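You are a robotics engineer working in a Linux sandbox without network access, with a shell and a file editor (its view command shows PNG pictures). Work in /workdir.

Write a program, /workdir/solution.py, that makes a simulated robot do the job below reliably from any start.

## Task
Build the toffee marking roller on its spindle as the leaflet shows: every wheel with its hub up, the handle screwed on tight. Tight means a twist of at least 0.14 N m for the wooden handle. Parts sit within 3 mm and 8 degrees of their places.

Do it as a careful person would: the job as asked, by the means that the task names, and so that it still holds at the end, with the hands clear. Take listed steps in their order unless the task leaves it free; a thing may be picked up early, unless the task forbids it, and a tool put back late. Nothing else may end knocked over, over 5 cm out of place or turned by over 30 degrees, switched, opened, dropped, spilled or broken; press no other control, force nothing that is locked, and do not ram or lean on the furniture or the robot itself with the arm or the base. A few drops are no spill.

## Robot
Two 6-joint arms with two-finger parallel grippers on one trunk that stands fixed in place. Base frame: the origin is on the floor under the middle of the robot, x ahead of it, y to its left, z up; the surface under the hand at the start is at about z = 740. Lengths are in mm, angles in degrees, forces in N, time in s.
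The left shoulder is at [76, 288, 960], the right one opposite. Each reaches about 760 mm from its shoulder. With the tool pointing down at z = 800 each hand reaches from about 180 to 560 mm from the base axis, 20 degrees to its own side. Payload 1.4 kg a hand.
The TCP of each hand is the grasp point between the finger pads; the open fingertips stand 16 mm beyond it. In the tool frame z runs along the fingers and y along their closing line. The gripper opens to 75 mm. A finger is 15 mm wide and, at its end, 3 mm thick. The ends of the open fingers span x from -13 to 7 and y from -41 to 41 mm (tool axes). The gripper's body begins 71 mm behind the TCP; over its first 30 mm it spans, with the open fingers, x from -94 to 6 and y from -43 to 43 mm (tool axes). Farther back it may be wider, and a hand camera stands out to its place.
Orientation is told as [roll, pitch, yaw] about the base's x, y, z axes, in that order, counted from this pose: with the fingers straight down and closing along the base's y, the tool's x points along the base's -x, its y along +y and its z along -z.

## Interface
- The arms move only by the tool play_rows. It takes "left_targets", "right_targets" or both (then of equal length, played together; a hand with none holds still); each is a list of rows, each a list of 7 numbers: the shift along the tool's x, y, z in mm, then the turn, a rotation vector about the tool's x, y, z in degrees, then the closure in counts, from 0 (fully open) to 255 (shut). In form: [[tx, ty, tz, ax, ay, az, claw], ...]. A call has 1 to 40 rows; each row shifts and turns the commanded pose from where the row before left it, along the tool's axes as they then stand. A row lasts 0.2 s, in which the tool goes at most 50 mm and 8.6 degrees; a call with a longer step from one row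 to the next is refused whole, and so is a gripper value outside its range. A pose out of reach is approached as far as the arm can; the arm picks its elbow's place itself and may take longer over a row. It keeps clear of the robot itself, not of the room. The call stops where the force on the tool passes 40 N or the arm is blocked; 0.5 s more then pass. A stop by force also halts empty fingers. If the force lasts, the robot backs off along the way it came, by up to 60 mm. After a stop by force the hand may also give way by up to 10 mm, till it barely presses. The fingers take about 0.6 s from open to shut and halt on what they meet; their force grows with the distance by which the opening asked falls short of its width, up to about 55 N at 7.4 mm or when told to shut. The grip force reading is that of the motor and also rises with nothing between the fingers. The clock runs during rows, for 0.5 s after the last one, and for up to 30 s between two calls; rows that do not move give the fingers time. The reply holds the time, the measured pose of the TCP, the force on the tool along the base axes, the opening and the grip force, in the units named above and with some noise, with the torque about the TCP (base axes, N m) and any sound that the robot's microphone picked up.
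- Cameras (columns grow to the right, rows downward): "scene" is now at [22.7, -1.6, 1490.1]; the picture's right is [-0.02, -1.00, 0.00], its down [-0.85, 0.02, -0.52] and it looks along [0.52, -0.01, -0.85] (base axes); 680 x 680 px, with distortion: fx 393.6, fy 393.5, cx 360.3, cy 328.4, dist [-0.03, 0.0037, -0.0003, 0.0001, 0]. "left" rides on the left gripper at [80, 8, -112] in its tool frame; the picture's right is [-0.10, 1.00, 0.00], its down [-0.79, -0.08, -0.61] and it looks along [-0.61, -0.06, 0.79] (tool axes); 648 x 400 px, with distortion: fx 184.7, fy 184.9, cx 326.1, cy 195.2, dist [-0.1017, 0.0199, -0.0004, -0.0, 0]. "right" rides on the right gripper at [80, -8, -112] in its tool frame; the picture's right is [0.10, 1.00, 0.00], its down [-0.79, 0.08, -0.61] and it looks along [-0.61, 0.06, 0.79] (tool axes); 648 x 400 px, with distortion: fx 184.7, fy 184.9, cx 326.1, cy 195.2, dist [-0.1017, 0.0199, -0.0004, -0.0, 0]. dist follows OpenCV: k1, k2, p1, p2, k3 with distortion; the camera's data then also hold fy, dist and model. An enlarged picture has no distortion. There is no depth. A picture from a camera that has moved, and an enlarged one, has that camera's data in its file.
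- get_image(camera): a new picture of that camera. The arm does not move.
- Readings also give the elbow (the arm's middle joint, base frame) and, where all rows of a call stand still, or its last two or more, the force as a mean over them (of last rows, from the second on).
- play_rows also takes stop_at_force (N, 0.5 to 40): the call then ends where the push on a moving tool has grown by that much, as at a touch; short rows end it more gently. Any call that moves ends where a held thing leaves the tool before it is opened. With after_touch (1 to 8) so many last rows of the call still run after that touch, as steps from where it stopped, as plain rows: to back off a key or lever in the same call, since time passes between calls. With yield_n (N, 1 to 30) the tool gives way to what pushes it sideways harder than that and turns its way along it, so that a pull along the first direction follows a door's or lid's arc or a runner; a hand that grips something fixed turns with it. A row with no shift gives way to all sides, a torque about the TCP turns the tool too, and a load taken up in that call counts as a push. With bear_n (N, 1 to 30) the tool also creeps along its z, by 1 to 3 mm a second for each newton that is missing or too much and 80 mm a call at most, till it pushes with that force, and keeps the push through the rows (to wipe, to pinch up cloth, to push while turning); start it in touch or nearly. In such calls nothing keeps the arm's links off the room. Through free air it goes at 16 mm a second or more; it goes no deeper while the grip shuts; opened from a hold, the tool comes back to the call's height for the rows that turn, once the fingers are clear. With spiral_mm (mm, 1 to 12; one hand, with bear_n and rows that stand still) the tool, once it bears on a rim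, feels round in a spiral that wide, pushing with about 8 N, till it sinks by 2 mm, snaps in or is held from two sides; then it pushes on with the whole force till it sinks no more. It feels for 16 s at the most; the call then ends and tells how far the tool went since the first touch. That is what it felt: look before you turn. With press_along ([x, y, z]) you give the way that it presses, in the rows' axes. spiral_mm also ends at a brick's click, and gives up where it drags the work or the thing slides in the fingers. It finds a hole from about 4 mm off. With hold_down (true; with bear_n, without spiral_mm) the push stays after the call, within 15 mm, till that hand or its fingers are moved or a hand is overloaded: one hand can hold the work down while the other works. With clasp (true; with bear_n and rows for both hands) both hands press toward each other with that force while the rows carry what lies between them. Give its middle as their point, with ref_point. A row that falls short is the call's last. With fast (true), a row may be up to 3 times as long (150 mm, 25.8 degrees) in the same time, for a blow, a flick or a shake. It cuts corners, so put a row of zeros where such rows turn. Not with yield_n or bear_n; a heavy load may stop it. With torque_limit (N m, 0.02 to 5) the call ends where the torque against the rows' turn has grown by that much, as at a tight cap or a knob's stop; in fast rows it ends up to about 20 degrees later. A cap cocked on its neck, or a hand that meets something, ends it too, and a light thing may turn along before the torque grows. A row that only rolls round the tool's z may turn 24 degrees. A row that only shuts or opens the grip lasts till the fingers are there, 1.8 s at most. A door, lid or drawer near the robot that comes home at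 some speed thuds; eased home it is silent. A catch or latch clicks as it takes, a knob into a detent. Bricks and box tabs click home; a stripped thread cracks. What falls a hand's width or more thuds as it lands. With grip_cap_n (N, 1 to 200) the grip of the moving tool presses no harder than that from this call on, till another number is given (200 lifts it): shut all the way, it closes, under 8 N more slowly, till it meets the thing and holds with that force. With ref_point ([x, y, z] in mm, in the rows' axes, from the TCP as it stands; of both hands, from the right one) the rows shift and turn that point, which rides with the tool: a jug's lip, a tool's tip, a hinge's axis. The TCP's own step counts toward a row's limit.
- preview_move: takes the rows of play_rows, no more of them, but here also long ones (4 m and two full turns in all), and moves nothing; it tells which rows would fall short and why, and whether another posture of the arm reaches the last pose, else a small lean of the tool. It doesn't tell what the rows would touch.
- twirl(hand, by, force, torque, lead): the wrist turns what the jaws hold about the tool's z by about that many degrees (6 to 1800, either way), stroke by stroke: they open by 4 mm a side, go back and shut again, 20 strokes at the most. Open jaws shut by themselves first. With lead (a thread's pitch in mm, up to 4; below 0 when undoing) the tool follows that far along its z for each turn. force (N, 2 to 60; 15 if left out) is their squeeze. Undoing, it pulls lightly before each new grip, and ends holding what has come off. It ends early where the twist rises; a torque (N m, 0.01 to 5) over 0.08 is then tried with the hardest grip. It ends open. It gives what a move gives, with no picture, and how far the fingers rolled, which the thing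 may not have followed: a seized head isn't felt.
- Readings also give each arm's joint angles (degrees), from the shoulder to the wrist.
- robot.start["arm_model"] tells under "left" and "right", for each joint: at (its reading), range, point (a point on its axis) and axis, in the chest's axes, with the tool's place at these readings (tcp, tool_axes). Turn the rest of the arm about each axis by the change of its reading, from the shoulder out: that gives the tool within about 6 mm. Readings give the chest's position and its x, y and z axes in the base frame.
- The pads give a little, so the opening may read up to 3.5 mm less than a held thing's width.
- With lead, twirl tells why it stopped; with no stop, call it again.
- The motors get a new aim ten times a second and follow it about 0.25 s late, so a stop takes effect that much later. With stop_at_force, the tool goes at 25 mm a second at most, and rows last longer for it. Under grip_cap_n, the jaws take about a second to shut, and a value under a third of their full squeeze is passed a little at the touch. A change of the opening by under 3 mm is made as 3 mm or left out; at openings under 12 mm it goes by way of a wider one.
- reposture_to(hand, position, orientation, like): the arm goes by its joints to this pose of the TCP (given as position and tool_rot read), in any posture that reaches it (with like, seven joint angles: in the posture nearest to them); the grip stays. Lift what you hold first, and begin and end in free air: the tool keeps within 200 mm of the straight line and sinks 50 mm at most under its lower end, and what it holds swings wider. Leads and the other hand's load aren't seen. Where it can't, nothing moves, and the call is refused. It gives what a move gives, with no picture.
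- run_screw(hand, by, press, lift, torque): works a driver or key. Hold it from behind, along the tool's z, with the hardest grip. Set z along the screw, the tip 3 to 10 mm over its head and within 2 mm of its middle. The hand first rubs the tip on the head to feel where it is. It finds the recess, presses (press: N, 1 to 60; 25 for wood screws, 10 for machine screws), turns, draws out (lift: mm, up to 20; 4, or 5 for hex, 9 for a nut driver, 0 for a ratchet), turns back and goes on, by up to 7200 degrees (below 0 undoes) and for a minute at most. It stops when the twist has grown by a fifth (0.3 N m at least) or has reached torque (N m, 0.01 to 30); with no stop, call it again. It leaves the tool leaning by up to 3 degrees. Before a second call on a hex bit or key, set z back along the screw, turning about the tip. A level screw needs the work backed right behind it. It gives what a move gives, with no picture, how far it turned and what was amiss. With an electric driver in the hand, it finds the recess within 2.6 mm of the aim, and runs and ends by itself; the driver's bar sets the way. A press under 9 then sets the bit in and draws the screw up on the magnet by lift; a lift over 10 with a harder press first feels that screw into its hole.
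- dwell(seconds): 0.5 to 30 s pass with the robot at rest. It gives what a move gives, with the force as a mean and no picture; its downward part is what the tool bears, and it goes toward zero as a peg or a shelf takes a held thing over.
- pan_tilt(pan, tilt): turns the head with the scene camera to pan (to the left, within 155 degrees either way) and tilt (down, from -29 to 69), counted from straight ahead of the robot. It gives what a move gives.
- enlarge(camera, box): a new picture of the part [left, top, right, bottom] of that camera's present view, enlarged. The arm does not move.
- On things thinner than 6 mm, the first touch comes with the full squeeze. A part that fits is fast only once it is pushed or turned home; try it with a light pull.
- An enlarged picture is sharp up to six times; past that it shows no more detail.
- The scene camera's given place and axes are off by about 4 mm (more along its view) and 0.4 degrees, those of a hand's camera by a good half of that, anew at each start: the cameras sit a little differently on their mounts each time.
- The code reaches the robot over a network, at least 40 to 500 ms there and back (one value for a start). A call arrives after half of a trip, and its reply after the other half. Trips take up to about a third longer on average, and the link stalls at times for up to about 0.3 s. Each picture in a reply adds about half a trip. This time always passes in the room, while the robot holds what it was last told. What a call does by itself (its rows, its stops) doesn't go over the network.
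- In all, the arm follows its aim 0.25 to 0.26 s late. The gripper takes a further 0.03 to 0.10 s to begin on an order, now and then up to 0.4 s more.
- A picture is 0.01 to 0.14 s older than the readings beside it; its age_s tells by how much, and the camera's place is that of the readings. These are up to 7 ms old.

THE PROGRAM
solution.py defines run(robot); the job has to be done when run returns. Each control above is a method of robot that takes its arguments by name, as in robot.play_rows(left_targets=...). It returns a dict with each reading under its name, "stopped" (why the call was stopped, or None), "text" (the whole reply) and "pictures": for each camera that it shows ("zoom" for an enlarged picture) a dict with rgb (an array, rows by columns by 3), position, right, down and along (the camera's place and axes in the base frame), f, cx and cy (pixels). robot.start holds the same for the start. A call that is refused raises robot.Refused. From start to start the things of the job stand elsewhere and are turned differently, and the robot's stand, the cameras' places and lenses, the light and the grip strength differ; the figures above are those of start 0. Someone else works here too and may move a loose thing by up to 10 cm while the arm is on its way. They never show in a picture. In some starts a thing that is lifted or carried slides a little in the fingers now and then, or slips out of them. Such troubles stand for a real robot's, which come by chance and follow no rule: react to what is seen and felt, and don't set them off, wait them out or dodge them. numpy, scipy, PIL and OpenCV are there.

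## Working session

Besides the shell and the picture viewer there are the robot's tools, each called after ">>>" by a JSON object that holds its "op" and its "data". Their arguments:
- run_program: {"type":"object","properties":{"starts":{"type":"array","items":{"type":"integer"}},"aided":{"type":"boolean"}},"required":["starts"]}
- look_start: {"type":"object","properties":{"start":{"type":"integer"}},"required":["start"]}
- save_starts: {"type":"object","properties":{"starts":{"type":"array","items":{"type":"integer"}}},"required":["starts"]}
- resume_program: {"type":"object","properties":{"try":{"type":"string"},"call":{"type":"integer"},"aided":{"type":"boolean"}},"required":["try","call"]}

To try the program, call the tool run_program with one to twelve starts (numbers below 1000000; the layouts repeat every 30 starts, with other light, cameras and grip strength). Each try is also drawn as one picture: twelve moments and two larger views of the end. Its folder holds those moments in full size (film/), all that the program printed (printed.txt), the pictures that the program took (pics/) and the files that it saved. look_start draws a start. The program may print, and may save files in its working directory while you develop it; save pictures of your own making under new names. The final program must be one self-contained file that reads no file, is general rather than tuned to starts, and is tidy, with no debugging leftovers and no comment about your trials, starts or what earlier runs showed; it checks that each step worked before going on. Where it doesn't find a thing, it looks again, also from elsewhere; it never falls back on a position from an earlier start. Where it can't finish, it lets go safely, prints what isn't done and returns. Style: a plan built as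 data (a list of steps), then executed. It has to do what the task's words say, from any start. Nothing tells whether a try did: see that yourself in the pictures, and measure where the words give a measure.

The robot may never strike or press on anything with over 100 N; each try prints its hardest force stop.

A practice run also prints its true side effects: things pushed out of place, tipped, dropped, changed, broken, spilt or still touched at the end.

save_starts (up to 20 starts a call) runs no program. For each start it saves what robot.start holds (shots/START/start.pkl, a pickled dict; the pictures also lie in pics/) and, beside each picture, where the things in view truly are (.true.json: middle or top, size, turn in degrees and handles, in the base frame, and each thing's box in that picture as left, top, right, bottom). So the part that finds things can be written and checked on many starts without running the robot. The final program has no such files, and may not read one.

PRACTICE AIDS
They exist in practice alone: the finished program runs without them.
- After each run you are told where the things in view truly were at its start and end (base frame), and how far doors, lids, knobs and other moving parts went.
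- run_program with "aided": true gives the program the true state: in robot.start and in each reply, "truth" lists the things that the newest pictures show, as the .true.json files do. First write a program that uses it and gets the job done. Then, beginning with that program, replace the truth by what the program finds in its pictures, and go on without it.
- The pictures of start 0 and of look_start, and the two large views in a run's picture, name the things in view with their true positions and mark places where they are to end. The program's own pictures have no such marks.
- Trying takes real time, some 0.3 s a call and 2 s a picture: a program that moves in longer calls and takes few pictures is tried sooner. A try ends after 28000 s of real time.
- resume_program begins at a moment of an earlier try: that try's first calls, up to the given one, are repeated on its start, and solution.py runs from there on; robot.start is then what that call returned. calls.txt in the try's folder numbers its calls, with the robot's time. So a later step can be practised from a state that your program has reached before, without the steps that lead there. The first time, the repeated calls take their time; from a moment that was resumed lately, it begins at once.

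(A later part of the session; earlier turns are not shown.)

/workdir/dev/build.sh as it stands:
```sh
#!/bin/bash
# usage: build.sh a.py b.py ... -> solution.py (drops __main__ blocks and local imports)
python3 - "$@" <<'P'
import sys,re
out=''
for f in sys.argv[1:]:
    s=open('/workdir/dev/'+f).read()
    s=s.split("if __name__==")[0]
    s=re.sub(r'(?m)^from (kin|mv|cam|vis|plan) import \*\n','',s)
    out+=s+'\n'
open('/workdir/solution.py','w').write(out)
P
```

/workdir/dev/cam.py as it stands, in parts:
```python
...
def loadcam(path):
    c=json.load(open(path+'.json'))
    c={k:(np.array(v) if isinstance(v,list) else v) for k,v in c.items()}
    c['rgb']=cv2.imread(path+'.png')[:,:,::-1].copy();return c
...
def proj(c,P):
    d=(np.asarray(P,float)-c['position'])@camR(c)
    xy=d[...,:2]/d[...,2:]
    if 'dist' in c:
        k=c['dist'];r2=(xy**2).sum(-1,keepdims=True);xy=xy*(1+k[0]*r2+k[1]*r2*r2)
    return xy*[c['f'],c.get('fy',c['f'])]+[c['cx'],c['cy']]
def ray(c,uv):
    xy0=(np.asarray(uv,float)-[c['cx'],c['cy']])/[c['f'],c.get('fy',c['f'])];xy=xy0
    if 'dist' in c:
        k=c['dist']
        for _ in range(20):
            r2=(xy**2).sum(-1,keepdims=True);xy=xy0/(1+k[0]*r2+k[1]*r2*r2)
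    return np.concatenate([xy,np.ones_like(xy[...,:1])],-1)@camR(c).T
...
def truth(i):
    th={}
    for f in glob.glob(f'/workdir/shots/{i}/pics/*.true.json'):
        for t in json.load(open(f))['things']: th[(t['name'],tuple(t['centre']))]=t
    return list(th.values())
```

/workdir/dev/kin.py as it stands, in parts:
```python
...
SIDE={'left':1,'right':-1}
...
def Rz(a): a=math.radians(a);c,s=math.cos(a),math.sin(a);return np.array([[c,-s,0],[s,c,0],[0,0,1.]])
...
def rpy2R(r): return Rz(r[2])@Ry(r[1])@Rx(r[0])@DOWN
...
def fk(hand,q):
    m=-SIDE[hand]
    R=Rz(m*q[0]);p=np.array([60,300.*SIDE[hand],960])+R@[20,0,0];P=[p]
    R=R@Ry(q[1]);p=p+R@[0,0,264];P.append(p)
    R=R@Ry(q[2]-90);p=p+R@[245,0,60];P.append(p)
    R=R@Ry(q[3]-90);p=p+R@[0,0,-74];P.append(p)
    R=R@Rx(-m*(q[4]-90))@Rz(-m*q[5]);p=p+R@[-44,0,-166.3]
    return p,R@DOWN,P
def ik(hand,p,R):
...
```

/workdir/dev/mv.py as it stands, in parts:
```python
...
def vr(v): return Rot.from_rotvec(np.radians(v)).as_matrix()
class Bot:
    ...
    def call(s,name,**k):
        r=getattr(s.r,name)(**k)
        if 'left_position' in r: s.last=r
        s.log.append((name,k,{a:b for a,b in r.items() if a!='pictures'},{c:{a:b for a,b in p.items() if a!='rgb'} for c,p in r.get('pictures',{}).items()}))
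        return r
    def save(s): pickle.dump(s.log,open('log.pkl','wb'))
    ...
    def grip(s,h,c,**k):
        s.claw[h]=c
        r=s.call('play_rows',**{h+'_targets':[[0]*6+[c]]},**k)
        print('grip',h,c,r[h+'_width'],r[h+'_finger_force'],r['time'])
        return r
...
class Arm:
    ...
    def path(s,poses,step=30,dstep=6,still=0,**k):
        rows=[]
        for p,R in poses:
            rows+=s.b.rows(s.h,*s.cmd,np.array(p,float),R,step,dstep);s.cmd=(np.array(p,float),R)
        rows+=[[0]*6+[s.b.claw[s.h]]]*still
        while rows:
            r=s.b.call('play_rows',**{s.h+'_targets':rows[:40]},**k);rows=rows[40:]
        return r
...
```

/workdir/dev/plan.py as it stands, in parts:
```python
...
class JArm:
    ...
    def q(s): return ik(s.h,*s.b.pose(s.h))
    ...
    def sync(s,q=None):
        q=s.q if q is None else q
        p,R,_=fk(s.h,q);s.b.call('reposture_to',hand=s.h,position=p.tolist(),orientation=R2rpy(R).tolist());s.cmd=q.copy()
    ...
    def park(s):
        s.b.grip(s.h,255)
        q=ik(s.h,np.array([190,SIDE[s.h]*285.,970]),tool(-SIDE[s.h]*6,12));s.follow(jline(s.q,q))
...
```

View /tmp/a.png

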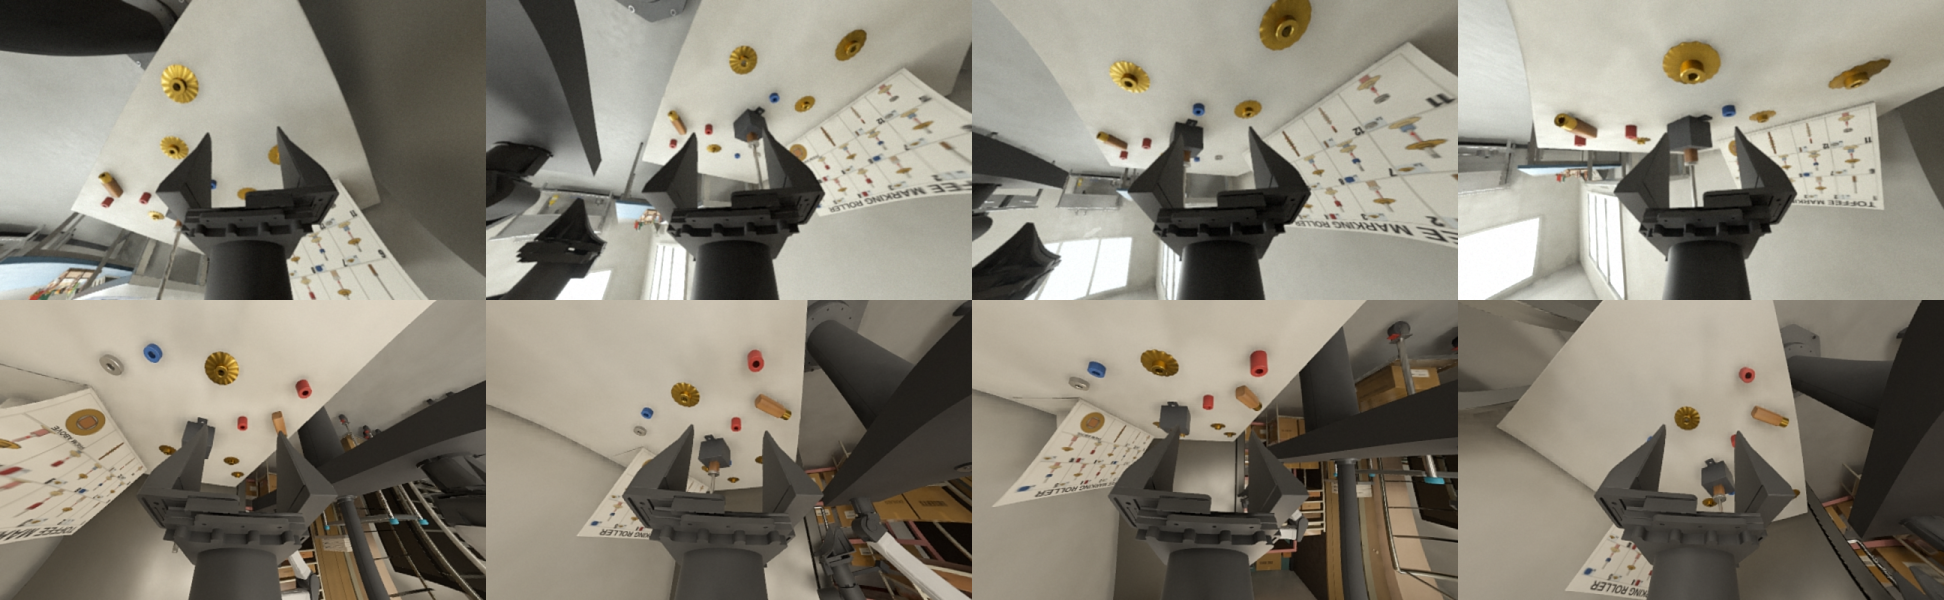

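```bash
cd /workdir/dev; cat > vis.py <<'E'
from cam import *
from scipy.optimize import least_squares
PROFILE={'wheel':[(28.5,0),(28.5,1.5),(11,4),(11,14)],'red':[(12,0),(12,26)],'blue':[(12,0),(12,14)],'collar':[(15.5,0),(15.5,11)]}
def kind(name):
    for k in('wheel','red','blue','collar','handle','spindle'):
        if k in name: return k
def balance(rgb):
    f=rgb.astype(np.float32)+1
    v=f.mean(2);s=(f.max(2)-f.min(2))/f.max(2)
    m=(v>np.percentile(v,45))&(s<.35)&(f.max(2)<250)
    w=np.median(f[m]/v[m][:,None],axis=0)
    return w*np.median(v[m])
def classes(rgb,white=None):
    w=balance(rgb) if white is None else white
    f=cv2.GaussianBlur(rgb.astype(np.float32)/w.astype(np.float32),(0,0),.7)
    H,S,V=cv2.split(cv2.cvtColor(f,cv2.COLOR_RGB2HSV))
    C=S*V;ok=(S>.33)&(C>.08)
    return {'wheel':ok&(H>35)&(H<62),'wood':ok&(H>15)&(H<=35),'red':ok&((H<12)|(H>335)),'blue':ok&(H>195)&(H<240)}
def rings(kind_,n=32):
    a=np.arange(n)*2*np.pi/n
    return np.vstack([np.c_[r*np.cos(a),r*np.sin(a),np.full(n,z)] for r,z in PROFILE[kind_]])
def hull_moments(uv):
    m=cv2.moments(cv2.convexHull(uv.astype(np.float32)));return np.array([m['m10']/m['m00'],m['m01']/m['m00']]),m['m00']
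def blobs(mask,least=12):
    mask=cv2.morphologyEx(mask.astype(np.uint8),cv2.MORPH_CLOSE,np.ones((3,3)))
    out=[]
    for c in cv2.findContours(mask,cv2.RETR_EXTERNAL,cv2.CHAIN_APPROX_NONE)[0]:
        if cv2.contourArea(c)>=least:
            c=c[:,0].astype(np.float32);out.append(hull_moments(np.vstack([c+d for d in((.5,0),(-.5,0),(0,.5),(0,-.5))])))
    return out
def moved(c,x,pivot):
    R=vr(x[:3]);d=dict(c);d['position']=pivot+R@(c['position']-pivot)+x[3:]
    for k in('right','down','along'): d[k]=R@c[k]
    return d
def fitpose(c,marks,pivot):
    cl=classes(c['rgb']);B={k:blobs(cl[k]) for k in('wheel','red','blue')}
    marks=[(k,P) for k,P in marks if (P-c['position'])@c['along']>.35*np.linalg.norm(P-c['position'])]
    def pred(cc): return [hull_moments(proj(cc,rings(k)+P)) for k,P in marks]
    def match(cc,tol):
        out=[]
        for i,((k,P),(u,a)) in enumerate(zip(marks,pred(cc))):
            cand=[(np.linalg.norm(u-b),b) for b,ab in B[k] if .75<ab/a<1.5]
            if cand:
                d,b=min(cand,key=lambda t:t[0])
                if d<tol: out.append((i,b,d))
        return out
    best=None
    for (k,P),(u,a) in zip(marks,pred(c)):
        for b,ab in B[k]:
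            if np.linalg.norm(u-b)<45 and .6<ab/a<1.7:
                r0,r1=ray(c,b),ray(c,u);w=np.degrees(np.cross(r0/np.linalg.norm(r0),r1/np.linalg.norm(r1)))
                x=np.r_[w,0,0,0];x[3:]=c['position']-moved(c,x,pivot)['position']
                m=match(moved(c,x,pivot),14);sc=sum(14-d for _,_,d in m)
                if best is None or sc>best[0]: best=(sc,x)
    if best is None: return None
    x=best[1]
    for tol in(14,6,3):
        m=match(moved(c,x,pivot),tol)
        if len(m)<3: return None
        def res(x):
            cc=moved(c,x,pivot)
            return np.r_[np.concatenate([hull_moments(proj(cc,rings(marks[i][0])+marks[i][1]))[0]-b for i,b,_ in m])/.6,x[:3]/6,x[3:]/15]
        r=least_squares(res,x,loss='soft_l1',diff_step=None,x_scale=[1,1,1,4,4,4],jac=lambda x:np.array([(res(x+d)-res(x-d))/.2 for d in np.eye(6)*.1]).T);x=r.x
    return x,len(m),np.sqrt(np.diag(np.linalg.inv(r.jac.T@r.jac)))
def runpics(run):
    log=pickle.load(open(run+'/log.pkl','rb'));fs=[f[:-4] for f in sorted(glob.glob(run+'/pics/*.png')) if '/000_' not in f];out=[];last=None
    for n,k,r,p in log:
        if 'left_position' in r: last=r
        if p: out.append((fs[len(out)],k,last,r))
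    return out
if __name__=='__main__':
    import sys
    for run,st in (('007_start0',0),('007_start9',9)):
      marks=[(kind(t['name']),np.array([*t['centre'][:2],740.])) for t in truth(st) if kind(t['name']) in('wheel','red','blue')]
      for f,k,r,_ in runpics('/workdir/runs/'+run):
        h=k['camera']
        if h=='scene': continue
        c=loadcam(f);p=np.array(r[h+'_position']);R=rpy2R(r[h+'_tool_rot']);q=ik(h,p,R)
        o=fitpose(c,marks,p)
        if o and o[1]>=4:
            Ra=Rz(-SIDE[h]*q[0])
            print(st,h,q.round(),'rot(arm)',Ra.T@o[0][:3],'rot(tool)',R.T@o[0][:3],'pos',Ra.T@o[0][3:],o[1],o[2][[0,3]])
E
python3 vis.py
```

```text
0 left [ 13.  17. 105.  45.  75. -46.] rot(arm) [1.8 0.9 0.2] rot(tool) [-0.6  2.  -0. ] pos [-3.4  9.1  0.2] 4 [0.7 3.6]
0 left [ 22.  -4. 122.  46.  78. -37.] rot(arm) [2.  0.7 0.3] rot(tool) [-1.2  1.7  0.1] pos [-3.6  8.3 -0.2] 4 [0.7 1.9]
0 left [ 39.  16.  92.  52.  87. -10.] rot(arm) [2.  0.8 0.3] rot(tool) [-1.8  1.2  0.4] pos [-7.1  7.9  0.2] 4 [0.3 2.8]
0 left [41. 23. 73. 65. 95. 13.] rot(arm) [2.1 0.9 0.3] rot(tool) [-2.2  0.4  0.5] pos [-7.9  5.   0.5] 4 [0.4 3.8]
0 left [ 17.  43.  56.  80.  91. -23.] rot(arm) [ 2.2  0.1 -0.2] rot(tool) [-2.   1.   0.2] pos [-3.3  1.7  4.6] 4 [1.  4.2]
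0 left [ 32.   5. 117.  44.  76. -42.] rot(arm) [2.3 1.  0.5] rot(tool) [-1.1  2.3 -0.1] pos [-3.8 10.  -0.9] 4 [0.5 1.5]
0 left [ 15.  36.  85.  37.  70. -39.] rot(arm) [2.  0.7 0.6] rot(tool) [-1.1  1.9 -0.1] pos [-5.9  7.  -0.8] 4 [1.8 4.1]
0 left [ 55.  15.  96.  46. 130.  56.] rot(arm) [2.4 0.8 0.3] rot(tool) [-1.5 -1.8  1.1] pos [-10.8  -2.5  -2. ] 5 [0.3 2.3]
0 left [  6.  40.  75.  68.  61. -97.] rot(arm) [ 0.9  1.  -0.6] rot(tool) [ 1.2  0.8 -0. ] pos [ 4.3  6.8 -0.9] 4 [0.7 1.7]
0 left [ 19.  10. 122.  28.  87. -10.] rot(arm) [1.9 0.8 0.6] rot(tool) [-1.8  1.1  0.1] pos [-6.8  6.3 -0.3] 4 [0.7 1. ]
0 left [39. 31. 74. 54. 91.  0.] rot(arm) [2.  0.9 0.3] rot(tool) [-2.   0.9  0.4] pos [-7.2  6.9 -0.1] 4 [0.4 2.6]
0 right [   3.   39.   70.   76.   70. -105.] rot(arm) [-1.8  1.  -1. ] rot(tool) [-0.9  1.5  1.4] pos [-1.9  0.8 -2. ] 7 [0.2 1.5]
0 right [ 12.  30.  83.  45.  70. -39.] rot(arm) [-0.3  0.8 -2. ] rot(tool) [0.7 0.8 1.9] pos [-1.6  1.5 -5.2] 4 [0.5 2.4]
0 right [  4.  16. 104.  51.  72. -62.] rot(arm) [-0.9  0.9 -1.7] rot(tool) [0.2 1.2 1.8] pos [-1.7  0.8 -3.3] 4 [1.2 2.7]
0 right [  6.  21. 105.  24.  55. -45.] rot(arm) [-0.5  1.6 -2. ] rot(tool) [0.7 1.4 2.1] pos [ 0.6  1.1 -3.6] 5 [0.2 1.3]
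0 right [ 33.   0. 133.  19. 101.  19.] rot(arm) [-0.5 -0.3 -2. ] rot(tool) [ 1.4 -0.4  1.6] pos [ 4.2 -0.8 -1.9] 6 [0.2 1.2]
0 right [ 18.  -7. 143.  14.  94.   6.] rot(arm) [-0.5 -0.1 -2. ] rot(tool) [ 1.4 -0.2  1.5] pos [ 3.8  0.6 -2.9] 6 [0.2 1.6]
0 right [ -12.   31.   93.   67.   46. -107.] rot(arm) [-1.9  1.6 -0.3] rot(tool) [-1.2  1.5  1.6] pos [-2.8  1.6 -3.2] 5 [0.3 1.3]
0 right [-16.  -3. 129.  37.  66. -53.] rot(arm) [-0.6  1.1 -1.5] rot(tool) [0.2 1.1 1.6] pos [-1.4  3.2 -3.3] 5 [0.4 2.2]
0 right [  -5.   12.  111.   61.   71. -101.] rot(arm) [-1.4  0.9 -1.1] rot(tool) [-0.7  1.2  1.4] pos [-1.7  0.  -1.9] 4 [0.4 1.7]
0 right [  2.   7. 121.  31.  69. -42.] rot(arm) [-0.6  0.8 -1.7] rot(tool) [0.7 1.  1.6] pos [ 0.   2.7 -4.8] 6 [0.3 0.9]
0 right [ 17. -20. 120.  50.  88.  -3.] rot(arm) [-0.2 -0.  -2.1] rot(tool) [ 1.3 -0.   1.7] pos [ 0.1  0.5 -2.9] 7 [0.4 2.4]
0 right [ 11.  43.  73.  67.  70. -98.] rot(arm) [-1.4  1.  -1.3] rot(tool) [-0.7  1.3  1.7] pos [-1.6 -0.7 -2.1] 7 [0.2 1. ]
9 left [  9.   7. 130.  43.  90. -27.] rot(arm) [ 1.4 -1.1  0.3] rot(tool) [-1.7 -0.4 -0.3] pos [1.2 2.8 2.9] 4 [0.7 2.5]
9 left [  9. -18. 139.  47.  74. -51.] rot(arm) [ 1.3 -1.7  0.4] rot(tool) [-2.1  0.   0.4] pos [0.3 1.5 0.5] 4 [0.6 2.2]
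9 left [ 26. -45. 146.  61.  79. -33.] rot(arm) [ 1.4 -1.9  0.6] rot(tool) [-2.3 -0.7  0.2] pos [ 1.1  0.9 -1.1] 4 [0.6 1.9]
9 left [ 26. -45. 147.  60.  78. -33.] rot(arm) [ 1.7 -1.8  0.6] rot(tool) [-2.5 -0.5  0.3] pos [ 0.6  2.4 -0.4] 4 [0.6 1.8]
9 right [ 51.   1. 114.  48. 101.  30.] rot(arm) [-0.4  0.6  1.9] rot(tool) [-0.   0.3 -2. ] pos [ 1.6 -2.2 -3.1] 5 [0.5 2.2]
9 right [ 15.   7. 116.  59.  69. -93.] rot(arm) [ 0.5 -1.2  1.7] rot(tool) [ 0.6 -0.4 -2.1] pos [ 1.3  5.3 -2.2] 6 [0.4 2.3]
9 right [ 27.   1. 120.  32.  77. -24.] rot(arm) [-0.3 -0.3  1.9] rot(tool) [-0.6 -0.1 -1.8] pos [ 3.6  0.3 -3. ] 6 [0.3 2.1]
9 right [ 21.  12. 126.   7.  60. -36.] rot(arm) [-0.5 -0.8  1.9] rot(tool) [-0.7 -0.2 -2. ] pos [ 3.4  2.2 -0.7] 6 [0.3 1.3]
9 right [ 21.  -8. 139.  12.  63. -30.] rot(arm) [-0.8 -0.8  1.6] rot(tool) [-0.3 -0.1 -1.9] pos [ 3.9  0.  -0.9] 5 [0.4 2. ]
9 right [ 33.  -8. 126.  33.  93.   3.] rot(arm) [-0.5  0.1  2.1] rot(tool) [-0.5  0.  -2.1] pos [ 3.6 -0.4 -3.7] 7 [0.2 1.7]
9 right [ 60.  34.  99.  55. 124. 117.] rot(arm) [0.  1.9 0.3] rot(tool) [ 1.3 -0.7 -1.4] pos [-0.6 -4.1 -3. ] 4 [0.7 0.8]
9 right [ 60.  34.  98.  55. 123. 117.] rot(arm) [0.2 1.9 0.8] rot(tool) [ 1.1 -0.4 -1.7] pos [-0.7 -2.4 -2.8] 4 [0.6 0.7]
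9 right [ 60.  35.  98.  55. 123. 117.] rot(arm) [0.2 1.8 0.8] rot(tool) [ 1.  -0.4 -1.7] pos [-0.6 -2.3 -2.9] 4 [0.6 0.7]
```

```bash
cd /workdir/dev; cat > /tmp/t.py <<'E'
import sys;sys.path.insert(0,'/workdir/dev')
from vis import *
np.set_printoptions(precision=2)
def grav(h,q):
    p,R,(sh,el,w5,w6)=fk(h,q)
    ms=[((sh+el)/2,1.2,1),((el+w5)/2,1.0,2),(w6,.5,3),(p+R@[-40,0,-100],.7,5)]
    t=np.zeros(6)
    for j in range(1,6):
        d=np.zeros(6);d[j]=.01
        p2,R2,(s2,e2,w52,w62)=fk(h,q+d)
        m2=[(s2+e2)/2,(e2+w52)/2,w62,p2+R2@[-40,0,-100]]
        t[j]=sum(-9.81*m*(b[2]-a[2])/1000 for (a,m,_),b in zip(ms,m2))/np.radians(.01)
    return t
for run,st in (('007_start0',0),('007_start9',9)):
  marks=[(kind(t['name']),np.array([*t['centre'][:2],740.])) for t in truth(st) if kind(t['name']) in('wheel','red','blue')]
  for hand in SIDE:
    obs=[];prev=None
    for f,k,r,_ in runpics('/workdir/runs/'+run):
        h=k['camera']
        if h!=hand: continue
        c=loadcam(f);p=np.array(r[h+'_position']);R=rpy2R(r[h+'_tool_rot']);q=ik(h,p,R)
        sg=np.zeros(6) if prev is None else np.sign(q-prev);prev=q
        o=fitpose(c,marks,p)
        if not o: continue
        cc=moved(c,o[0],p);cl=classes(c['rgb']);B={k:blobs(cl[k]) for k in('wheel','red','blue')};m=[]
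        for k,P in marks:
            if (P-c['position'])@c['along']<.4*np.linalg.norm(P-c['position']): continue
            u,a=hull_moments(proj(cc,rings(k)+P))
            for b,ab in B[k]:
                if np.linalg.norm(u-b)<2.5 and .85<ab/a<1.5: m.append((k,P,b))
        obs.append((c,p,R,q,sg,grav(h,q),m))
    for mode in ('off','off+cam','off+cam+sag','off+cam+sag+lash'):
        def res(x):
            out=[]
            for c,p,R,q,sg,g,m in obs:
                pt,Rt,_=fk(hand,q+x[:6]+('sag' in mode)*x[12:18]*g+('lash' in mode)*x[18:24]*sg)
                cam=x[6:12]*('cam' in mode)
                d=dict(c);d['position']=pt+Rt@(R.T@(c['position']-p)+cam[3:])
                for k in('right','down','along'): d[k]=Rt@vr(cam[:3])@R.T@c[k]
                out+=[hull_moments(proj(d,rings(k)+P))[0]-b for k,P,b in m]
            return np.r_[np.concatenate(out)/.4,x[:6]/2,x[6:9]/.25,x[9:12]/2,x[12:18]/.5,x[18:]/.3]
        r=least_squares(res,np.zeros(24),loss='soft_l1',jac=lambda x:np.array([(res(x+d)-res(x-d))/.1 for d in np.eye(24)*.05]).T,max_nfev=8);x=r.x
        print(st,hand,mode,len(r.fun)-24,'rms',np.sqrt(np.mean(r.fun[:-24]**2)).round(2)*.4,'off',x[:6],'cam',x[6:12],'sag',x[13:18],'lash',x[18:])
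E
python3 /tmp/t.py
```

```text
0 left off 94 rms 2.4320000000000004 off [-0.29 -0.88  1.25  0.24  1.78 -0.16] cam [0. 0. 0. 0. 0. 0.] sag [0. 0. 0. 0. 0.] lash [0. 0. 0. 0. 0. 0.]
0 left off+cam 94 rms 1.404 off [ 0.26 -0.55  0.97  0.05  1.55 -0.25] cam [-0.76  0.29 -0.24  2.37  0.63 -2.75] sag [0. 0. 0. 0. 0.] lash [0. 0. 0. 0. 0. 0.]
0 left off+cam+sag 94 rms 2.3920000000000003 off [-0.74  0.01  0.06  0.03  0.65 -0.08] cam [-0.46  0.23 -0.09  0.07  0.08 -0.04] sag [-0.07  0.2   0.09  0.07 -0.  ] lash [0. 0. 0. 0. 0. 0.]
0 left off+cam+sag+lash 94 rms 1.572 off [-0.59 -0.07  0.06  0.08  0.79 -0.32] cam [-0.53  0.22  0.16  0.08  0.08 -0.06] sag [-0.09  0.23  0.11  0.07 -0.  ] lash [-0.27  0.06 -0.05 -0.24 -0.11 -0.17]
0 right off 120 rms 0.924 off [ 0.76  0.72 -0.85  0.61  1.69  2.28] cam [0. 0. 0. 0. 0. 0.] sag [0. 0. 0. 0. 0.] lash [0. 0. 0. 0. 0. 0.]
0 right off+cam 120 rms 0.764 off [ 0.42  0.5  -0.36  0.22  1.37  1.98] cam [ 0.32  0.17 -0.02 -2.11  2.24  0.43] sag [0. 0. 0. 0. 0.] lash [0. 0. 0. 0. 0. 0.]
0 right off+cam+sag 120 rms 0.984 off [ 0.43  0.26 -0.26 -0.02  1.33  1.51] cam [-0.   -0.12  0.48 -0.41  0.45  0.27] sag [ 0.    0.09 -0.24  0.01 -0.  ] lash [0. 0. 0. 0. 0. 0.]
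0 right off+cam+sag+lash 120 rms 1.6800000000000002 off [-0.22  0.08  0.03  0.05  0.47  0.74] cam [-0.14 -0.14  0.51 -0.09  0.1   0.05] sag [ 0.05 -0.01 -0.17  0.02 -0.  ] lash [-0.09 -0.09  0.    0.1  -0.05 -0.06]
9 left off 102 rms 0.6440000000000001 off [ 0.68 -0.66  0.66 -1.56  1.5   0.54] cam [0. 0. 0. 0. 0. 0.] sag [0. 0. 0. 0. 0.] lash [0. 0. 0. 0. 0. 0.]
9 left off+cam 102 rms 0.384 off [-0.16 -0.17  0.75 -1.13  1.27 -0.16] cam [-0.5  -0.9   0.05 -0.05 -2.15 -2.13] sag [0. 0. 0. 0. 0.] lash [0. 0. 0. 0. 0. 0.]
9 left off+cam+sag 102 rms 0.38 off [-0.28 -0.8  -0.01 -0.59  0.95 -0.23] cam [-0.44 -0.63  0.13  0.13 -0.37 -0.64] sag [ 0.15  0.08  0.98  0.3  -0.  ] lash [0. 0. 0. 0. 0. 0.]
9 left off+cam+sag+lash 102 rms 0.54 off [-0.02 -0.14 -0.08 -0.14  0.75 -0.15] cam [-0.5  -0.14  0.07  0.04  0.04 -0.05] sag [ 0.09 -0.11  0.2   0.02 -0.  ] lash [-0.07 -0.34 -0.01  0.01 -0.    0.03]
9 right off 88 rms 1.688 off [-0.96  0.3  -0.38  0.3  -1.08 -2.41] cam [0. 0. 0. 0. 0. 0.] sag [0. 0. 0. 0. 0.] lash [0. 0. 0. 0. 0. 0.]
9 right off+cam 88 rms 0.984 off [-0.57  0.22  0.07 -0.07 -0.72 -0.99] cam [ 0.4  -0.41 -1.38 -0.61  0.31  0.89] sag [0. 0. 0. 0. 0.] lash [0. 0. 0. 0. 0. 0.]
9 right off+cam+sag 88 rms 1.9440000000000002 off [-0.1  -0.04 -0.02  0.07  0.02 -0.56] cam [ 0.12 -0.29 -0.61 -0.11  0.04  0.08] sag [ 0.08  0.01 -0.1  -0.12  0.  ] lash [0. 0. 0. 0. 0. 0.]
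9 right off+cam+sag+lash 88 rms 1.74 off [-0.07 -0.03 -0.    0.04  0.07 -0.54] cam [ 0.06 -0.26 -0.61 -0.1   0.04  0.07] sag [ 0.08  0.02 -0.08 -0.11 -0.  ] lash [-0.02 -0.2  -0.14  0.02  0.    0.06]
```

```bash
cd /workdir/dev; python3 - <<'E'
s=open('vis.py').read()
s=s.replace("def kind(name):",'''def solve(res,x,step,n_prior=0,rounds=8):
    x=np.array(x,float);step=np.broadcast_to(step,x.shape)
    for i in range(rounds):
        r=res(x);J=np.array([(res(x+d)-r)/h for d,h in zip(np.diag(step),step)]).T
        w=1/(1+(r/2)**2) if i>1 else np.ones(len(r))
        if n_prior: w[-n_prior:]=1
        H=J.T@(J*w[:,None]);x=x-np.linalg.solve(H,J.T@(w*r))
    return x,res(x),np.linalg.inv(H)
def kind(name):''')
open('vis.py','w').write(s)
s=open('/tmp/t.py').read()
i=s.index("        r=least_squares")
s=s[:i]+'''        x,r,C=solve(res,np.zeros(24),.05,24,6)
        print(st,hand,mode,len(r)-24,'mad',(np.median(abs(r[:-24]))*.4*1.48).round(2),'off',x[:6],'cam',x[6:12],'sag',x[13:17],'lash',x[18:])
'''
open('/tmp/t.py','w').write(s)
E
python3 /tmp/t.py
```

```text
0 left off 94 mad 1.57 off [-0.27 -0.78  1.06  0.43  1.8  -0.19] cam [0. 0. 0. 0. 0. 0.] sag [0. 0. 0. 0.] lash [0. 0. 0. 0. 0. 0.]
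0 left off+cam 94 mad 0.84 off [ 0.51 -0.04  0.62  0.27  1.83  0.02] cam [-0.36 -0.02 -0.11  2.76  3.61 -5.43] sag [0. 0. 0. 0.] lash [0. 0. 0. 0. 0. 0.]
0 left off+cam+sag 94 mad 0.61 off [ 0.63  0.41 -1.19  0.02  2.09  0.05] cam [-0.26 -0.19 -0.11  2.64  3.47 -5.59] sag [-0.04  0.4   0.63  0.3 ] lash [0. 0. 0. 0. 0. 0.]
0 left off+cam+sag+lash 94 mad 0.41 off [ 0.4   0.78 -1.85  0.81  1.75 -0.12] cam [-0.19 -0.07 -0.09  3.66  3.17 -4.3 ] sag [-0.07  0.37  0.37  0.09] lash [-0.21  0.03  0.   -0.11 -0.1  -0.23]
0 right off 120 mad 0.69 off [ 0.75  0.71 -0.82  0.58  1.66  2.26] cam [0. 0. 0. 0. 0. 0.] sag [0. 0. 0. 0.] lash [0. 0. 0. 0. 0. 0.]
0 right off+cam 120 mad 0.63 off [ 0.42  0.49 -0.33  0.2   1.37  1.98] cam [ 0.29  0.17 -0.04 -2.12  2.16  0.49] sag [0. 0. 0. 0.] lash [0. 0. 0. 0. 0. 0.]
0 right off+cam+sag 120 mad 0.54 off [ 0.36  0.81 -1.41 -0.07  1.58  1.98] cam [ 0.05 -0.18 -0.05 -2.22  2.54  1.21] sag [-0.04  0.28  0.23  0.06] lash [0. 0. 0. 0. 0. 0.]
0 right off+cam+sag+lash 120 mad 0.27 off [ 0.46  0.84 -2.05  0.39  1.71  2.09] cam [-0.08 -0.31 -0.04 -0.81  2.    2.08] sag [-0.03  0.31  0.35 -0.12] lash [-0.14 -0.05  0.04  0.01 -0.16 -0.05]
9 left off 102 mad 0.47 off [ 0.75 -1.72  1.69 -2.13  1.53  0.74] cam [0. 0. 0. 0. 0. 0.] sag [0. 0. 0. 0.] lash [0. 0. 0. 0. 0. 0.]
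9 left off+cam 102 mad 0.27 off [ 0.01 -0.44  0.97 -1.42  1.34  0.04] cam [-0.4  -0.62  0.07 -0.47 -1.99 -2.36] sag [0. 0. 0. 0.] lash [0. 0. 0. 0. 0. 0.]
9 left off+cam+sag 102 mad 0.3 off [-0.12 -1.02  0.3  -0.95  1.02 -0.17] cam [-0.37 -0.41  0.02 -0.7  -0.33 -1.8 ] sag [0.15 0.1  0.79 0.16] lash [0. 0. 0. 0. 0. 0.]
9 left off+cam+sag+lash 102 mad 0.25 off [-0.08 -1.1   0.43 -0.81  1.18 -0.18] cam [-0.25 -0.43  0.02 -1.22 -0.46 -1.32] sag [0.14 0.05 0.72 0.11] lash [-0.05 -0.04 -0.01 -0.01 -0.03  0.1 ]
9 right off 88 mad 1.13 off [-0.95  0.3  -0.32  0.22 -1.04 -2.39] cam [0. 0. 0. 0. 0. 0.] sag [0. 0. 0. 0.] lash [0. 0. 0. 0. 0. 0.]
9 right off+cam 88 mad 0.47 off [-0.47 -0.02  0.12 -0.01 -0.72 -2.11] cam [ 0.45 -0.25 -0.15 -0.65  3.04  2.74] sag [0. 0. 0. 0.] lash [0. 0. 0. 0. 0. 0.]
9 right off+cam+sag 88 mad 0.41 off [-0.39 -0.07 -0.92 -0.46 -0.7  -2.18] cam [ 0.17 -0.12 -0.07 -2.97  0.84  2.23] sag [ 0.06  0.28  0.37 -0.44] lash [0. 0. 0. 0. 0. 0.]
9 right off+cam+sag+lash 88 mad 0.27 off [-0.56 -0.67 -1.   -0.52 -0.83 -2.26] cam [ 0.    0.07 -0.05 -3.1   0.38  3.53] sag [ 0.11  0.34  0.33 -0.85] lash [-0.21 -0.02  0.   -0.   -0.13 -0.04]
```

```bash
cd /workdir/dev; cat > e4.py <<'E'
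def zoom(b,name,cam,P):
    uv=proj(cam,P);lo,hi=uv.min(0),uv.max(0);h,w=cam['rgb'].shape[:2]
    return b.call('enlarge',camera=name,box=[int(max(0,lo[0])),int(max(0,lo[1])),int(min(w,hi[0])),int(min(h,hi[1]))])['pictures']['zoom']
def find_block(c):
    X,Y=np.meshgrid(np.arange(200,800,4.),np.arange(-300,300,4.),indexing='ij')
    uv=proj(c,np.stack([X,Y,X*0+790],-1)).astype(np.float32)
    g=cv2.remap(cv2.blur(c['rgb'].mean(2).astype(np.float32),(3,3)),uv[...,0],uv[...,1],cv2.INTER_LINEAR)
    inner=cv2.blur(g,(15,15));side=cv2.blur(g,(5,15))
    sc=np.minimum(np.roll(side,20,1),np.roll(side,-20,1))/(inner+5)
    i=np.unravel_index(sc.argmax(),sc.shape);return np.array([X[i],Y[i]]),sc[i]
def run(robot):
    b=Bot(robot);A={h:JArm(b,h) for h in SIDE}
    for a in A.values(): a.sync();a.park()
    b.call('pan_tilt',pan=0,tilt=55)
    c=b.call('get_image',camera='scene')['pictures']['scene']
    S,sc=find_block(c);print(S,sc)
    box=lambda xs,ys,zs:np.array([[S[0]+x,S[1]+y,z] for x in xs for y in ys for z in zs])
    zoom(b,'scene',c,box((-260,330),(-30,440),(740,)))
    zoom(b,'scene',c,box((-260,330),(-440,30),(740,)))
    zoom(b,'scene',c,box((-50,50),(-60,60),(740,1020)))
    zoom(b,'scene',c,box((170,400),(-100,450),(740,1030)))
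    b.save()
E
./build.sh kin.py mv.py cam.py plan.py e4.py; sed -i "s/^    print('grip'/    #print('grip'/" mv.py ../solution.py
```

```text
(no output)
```

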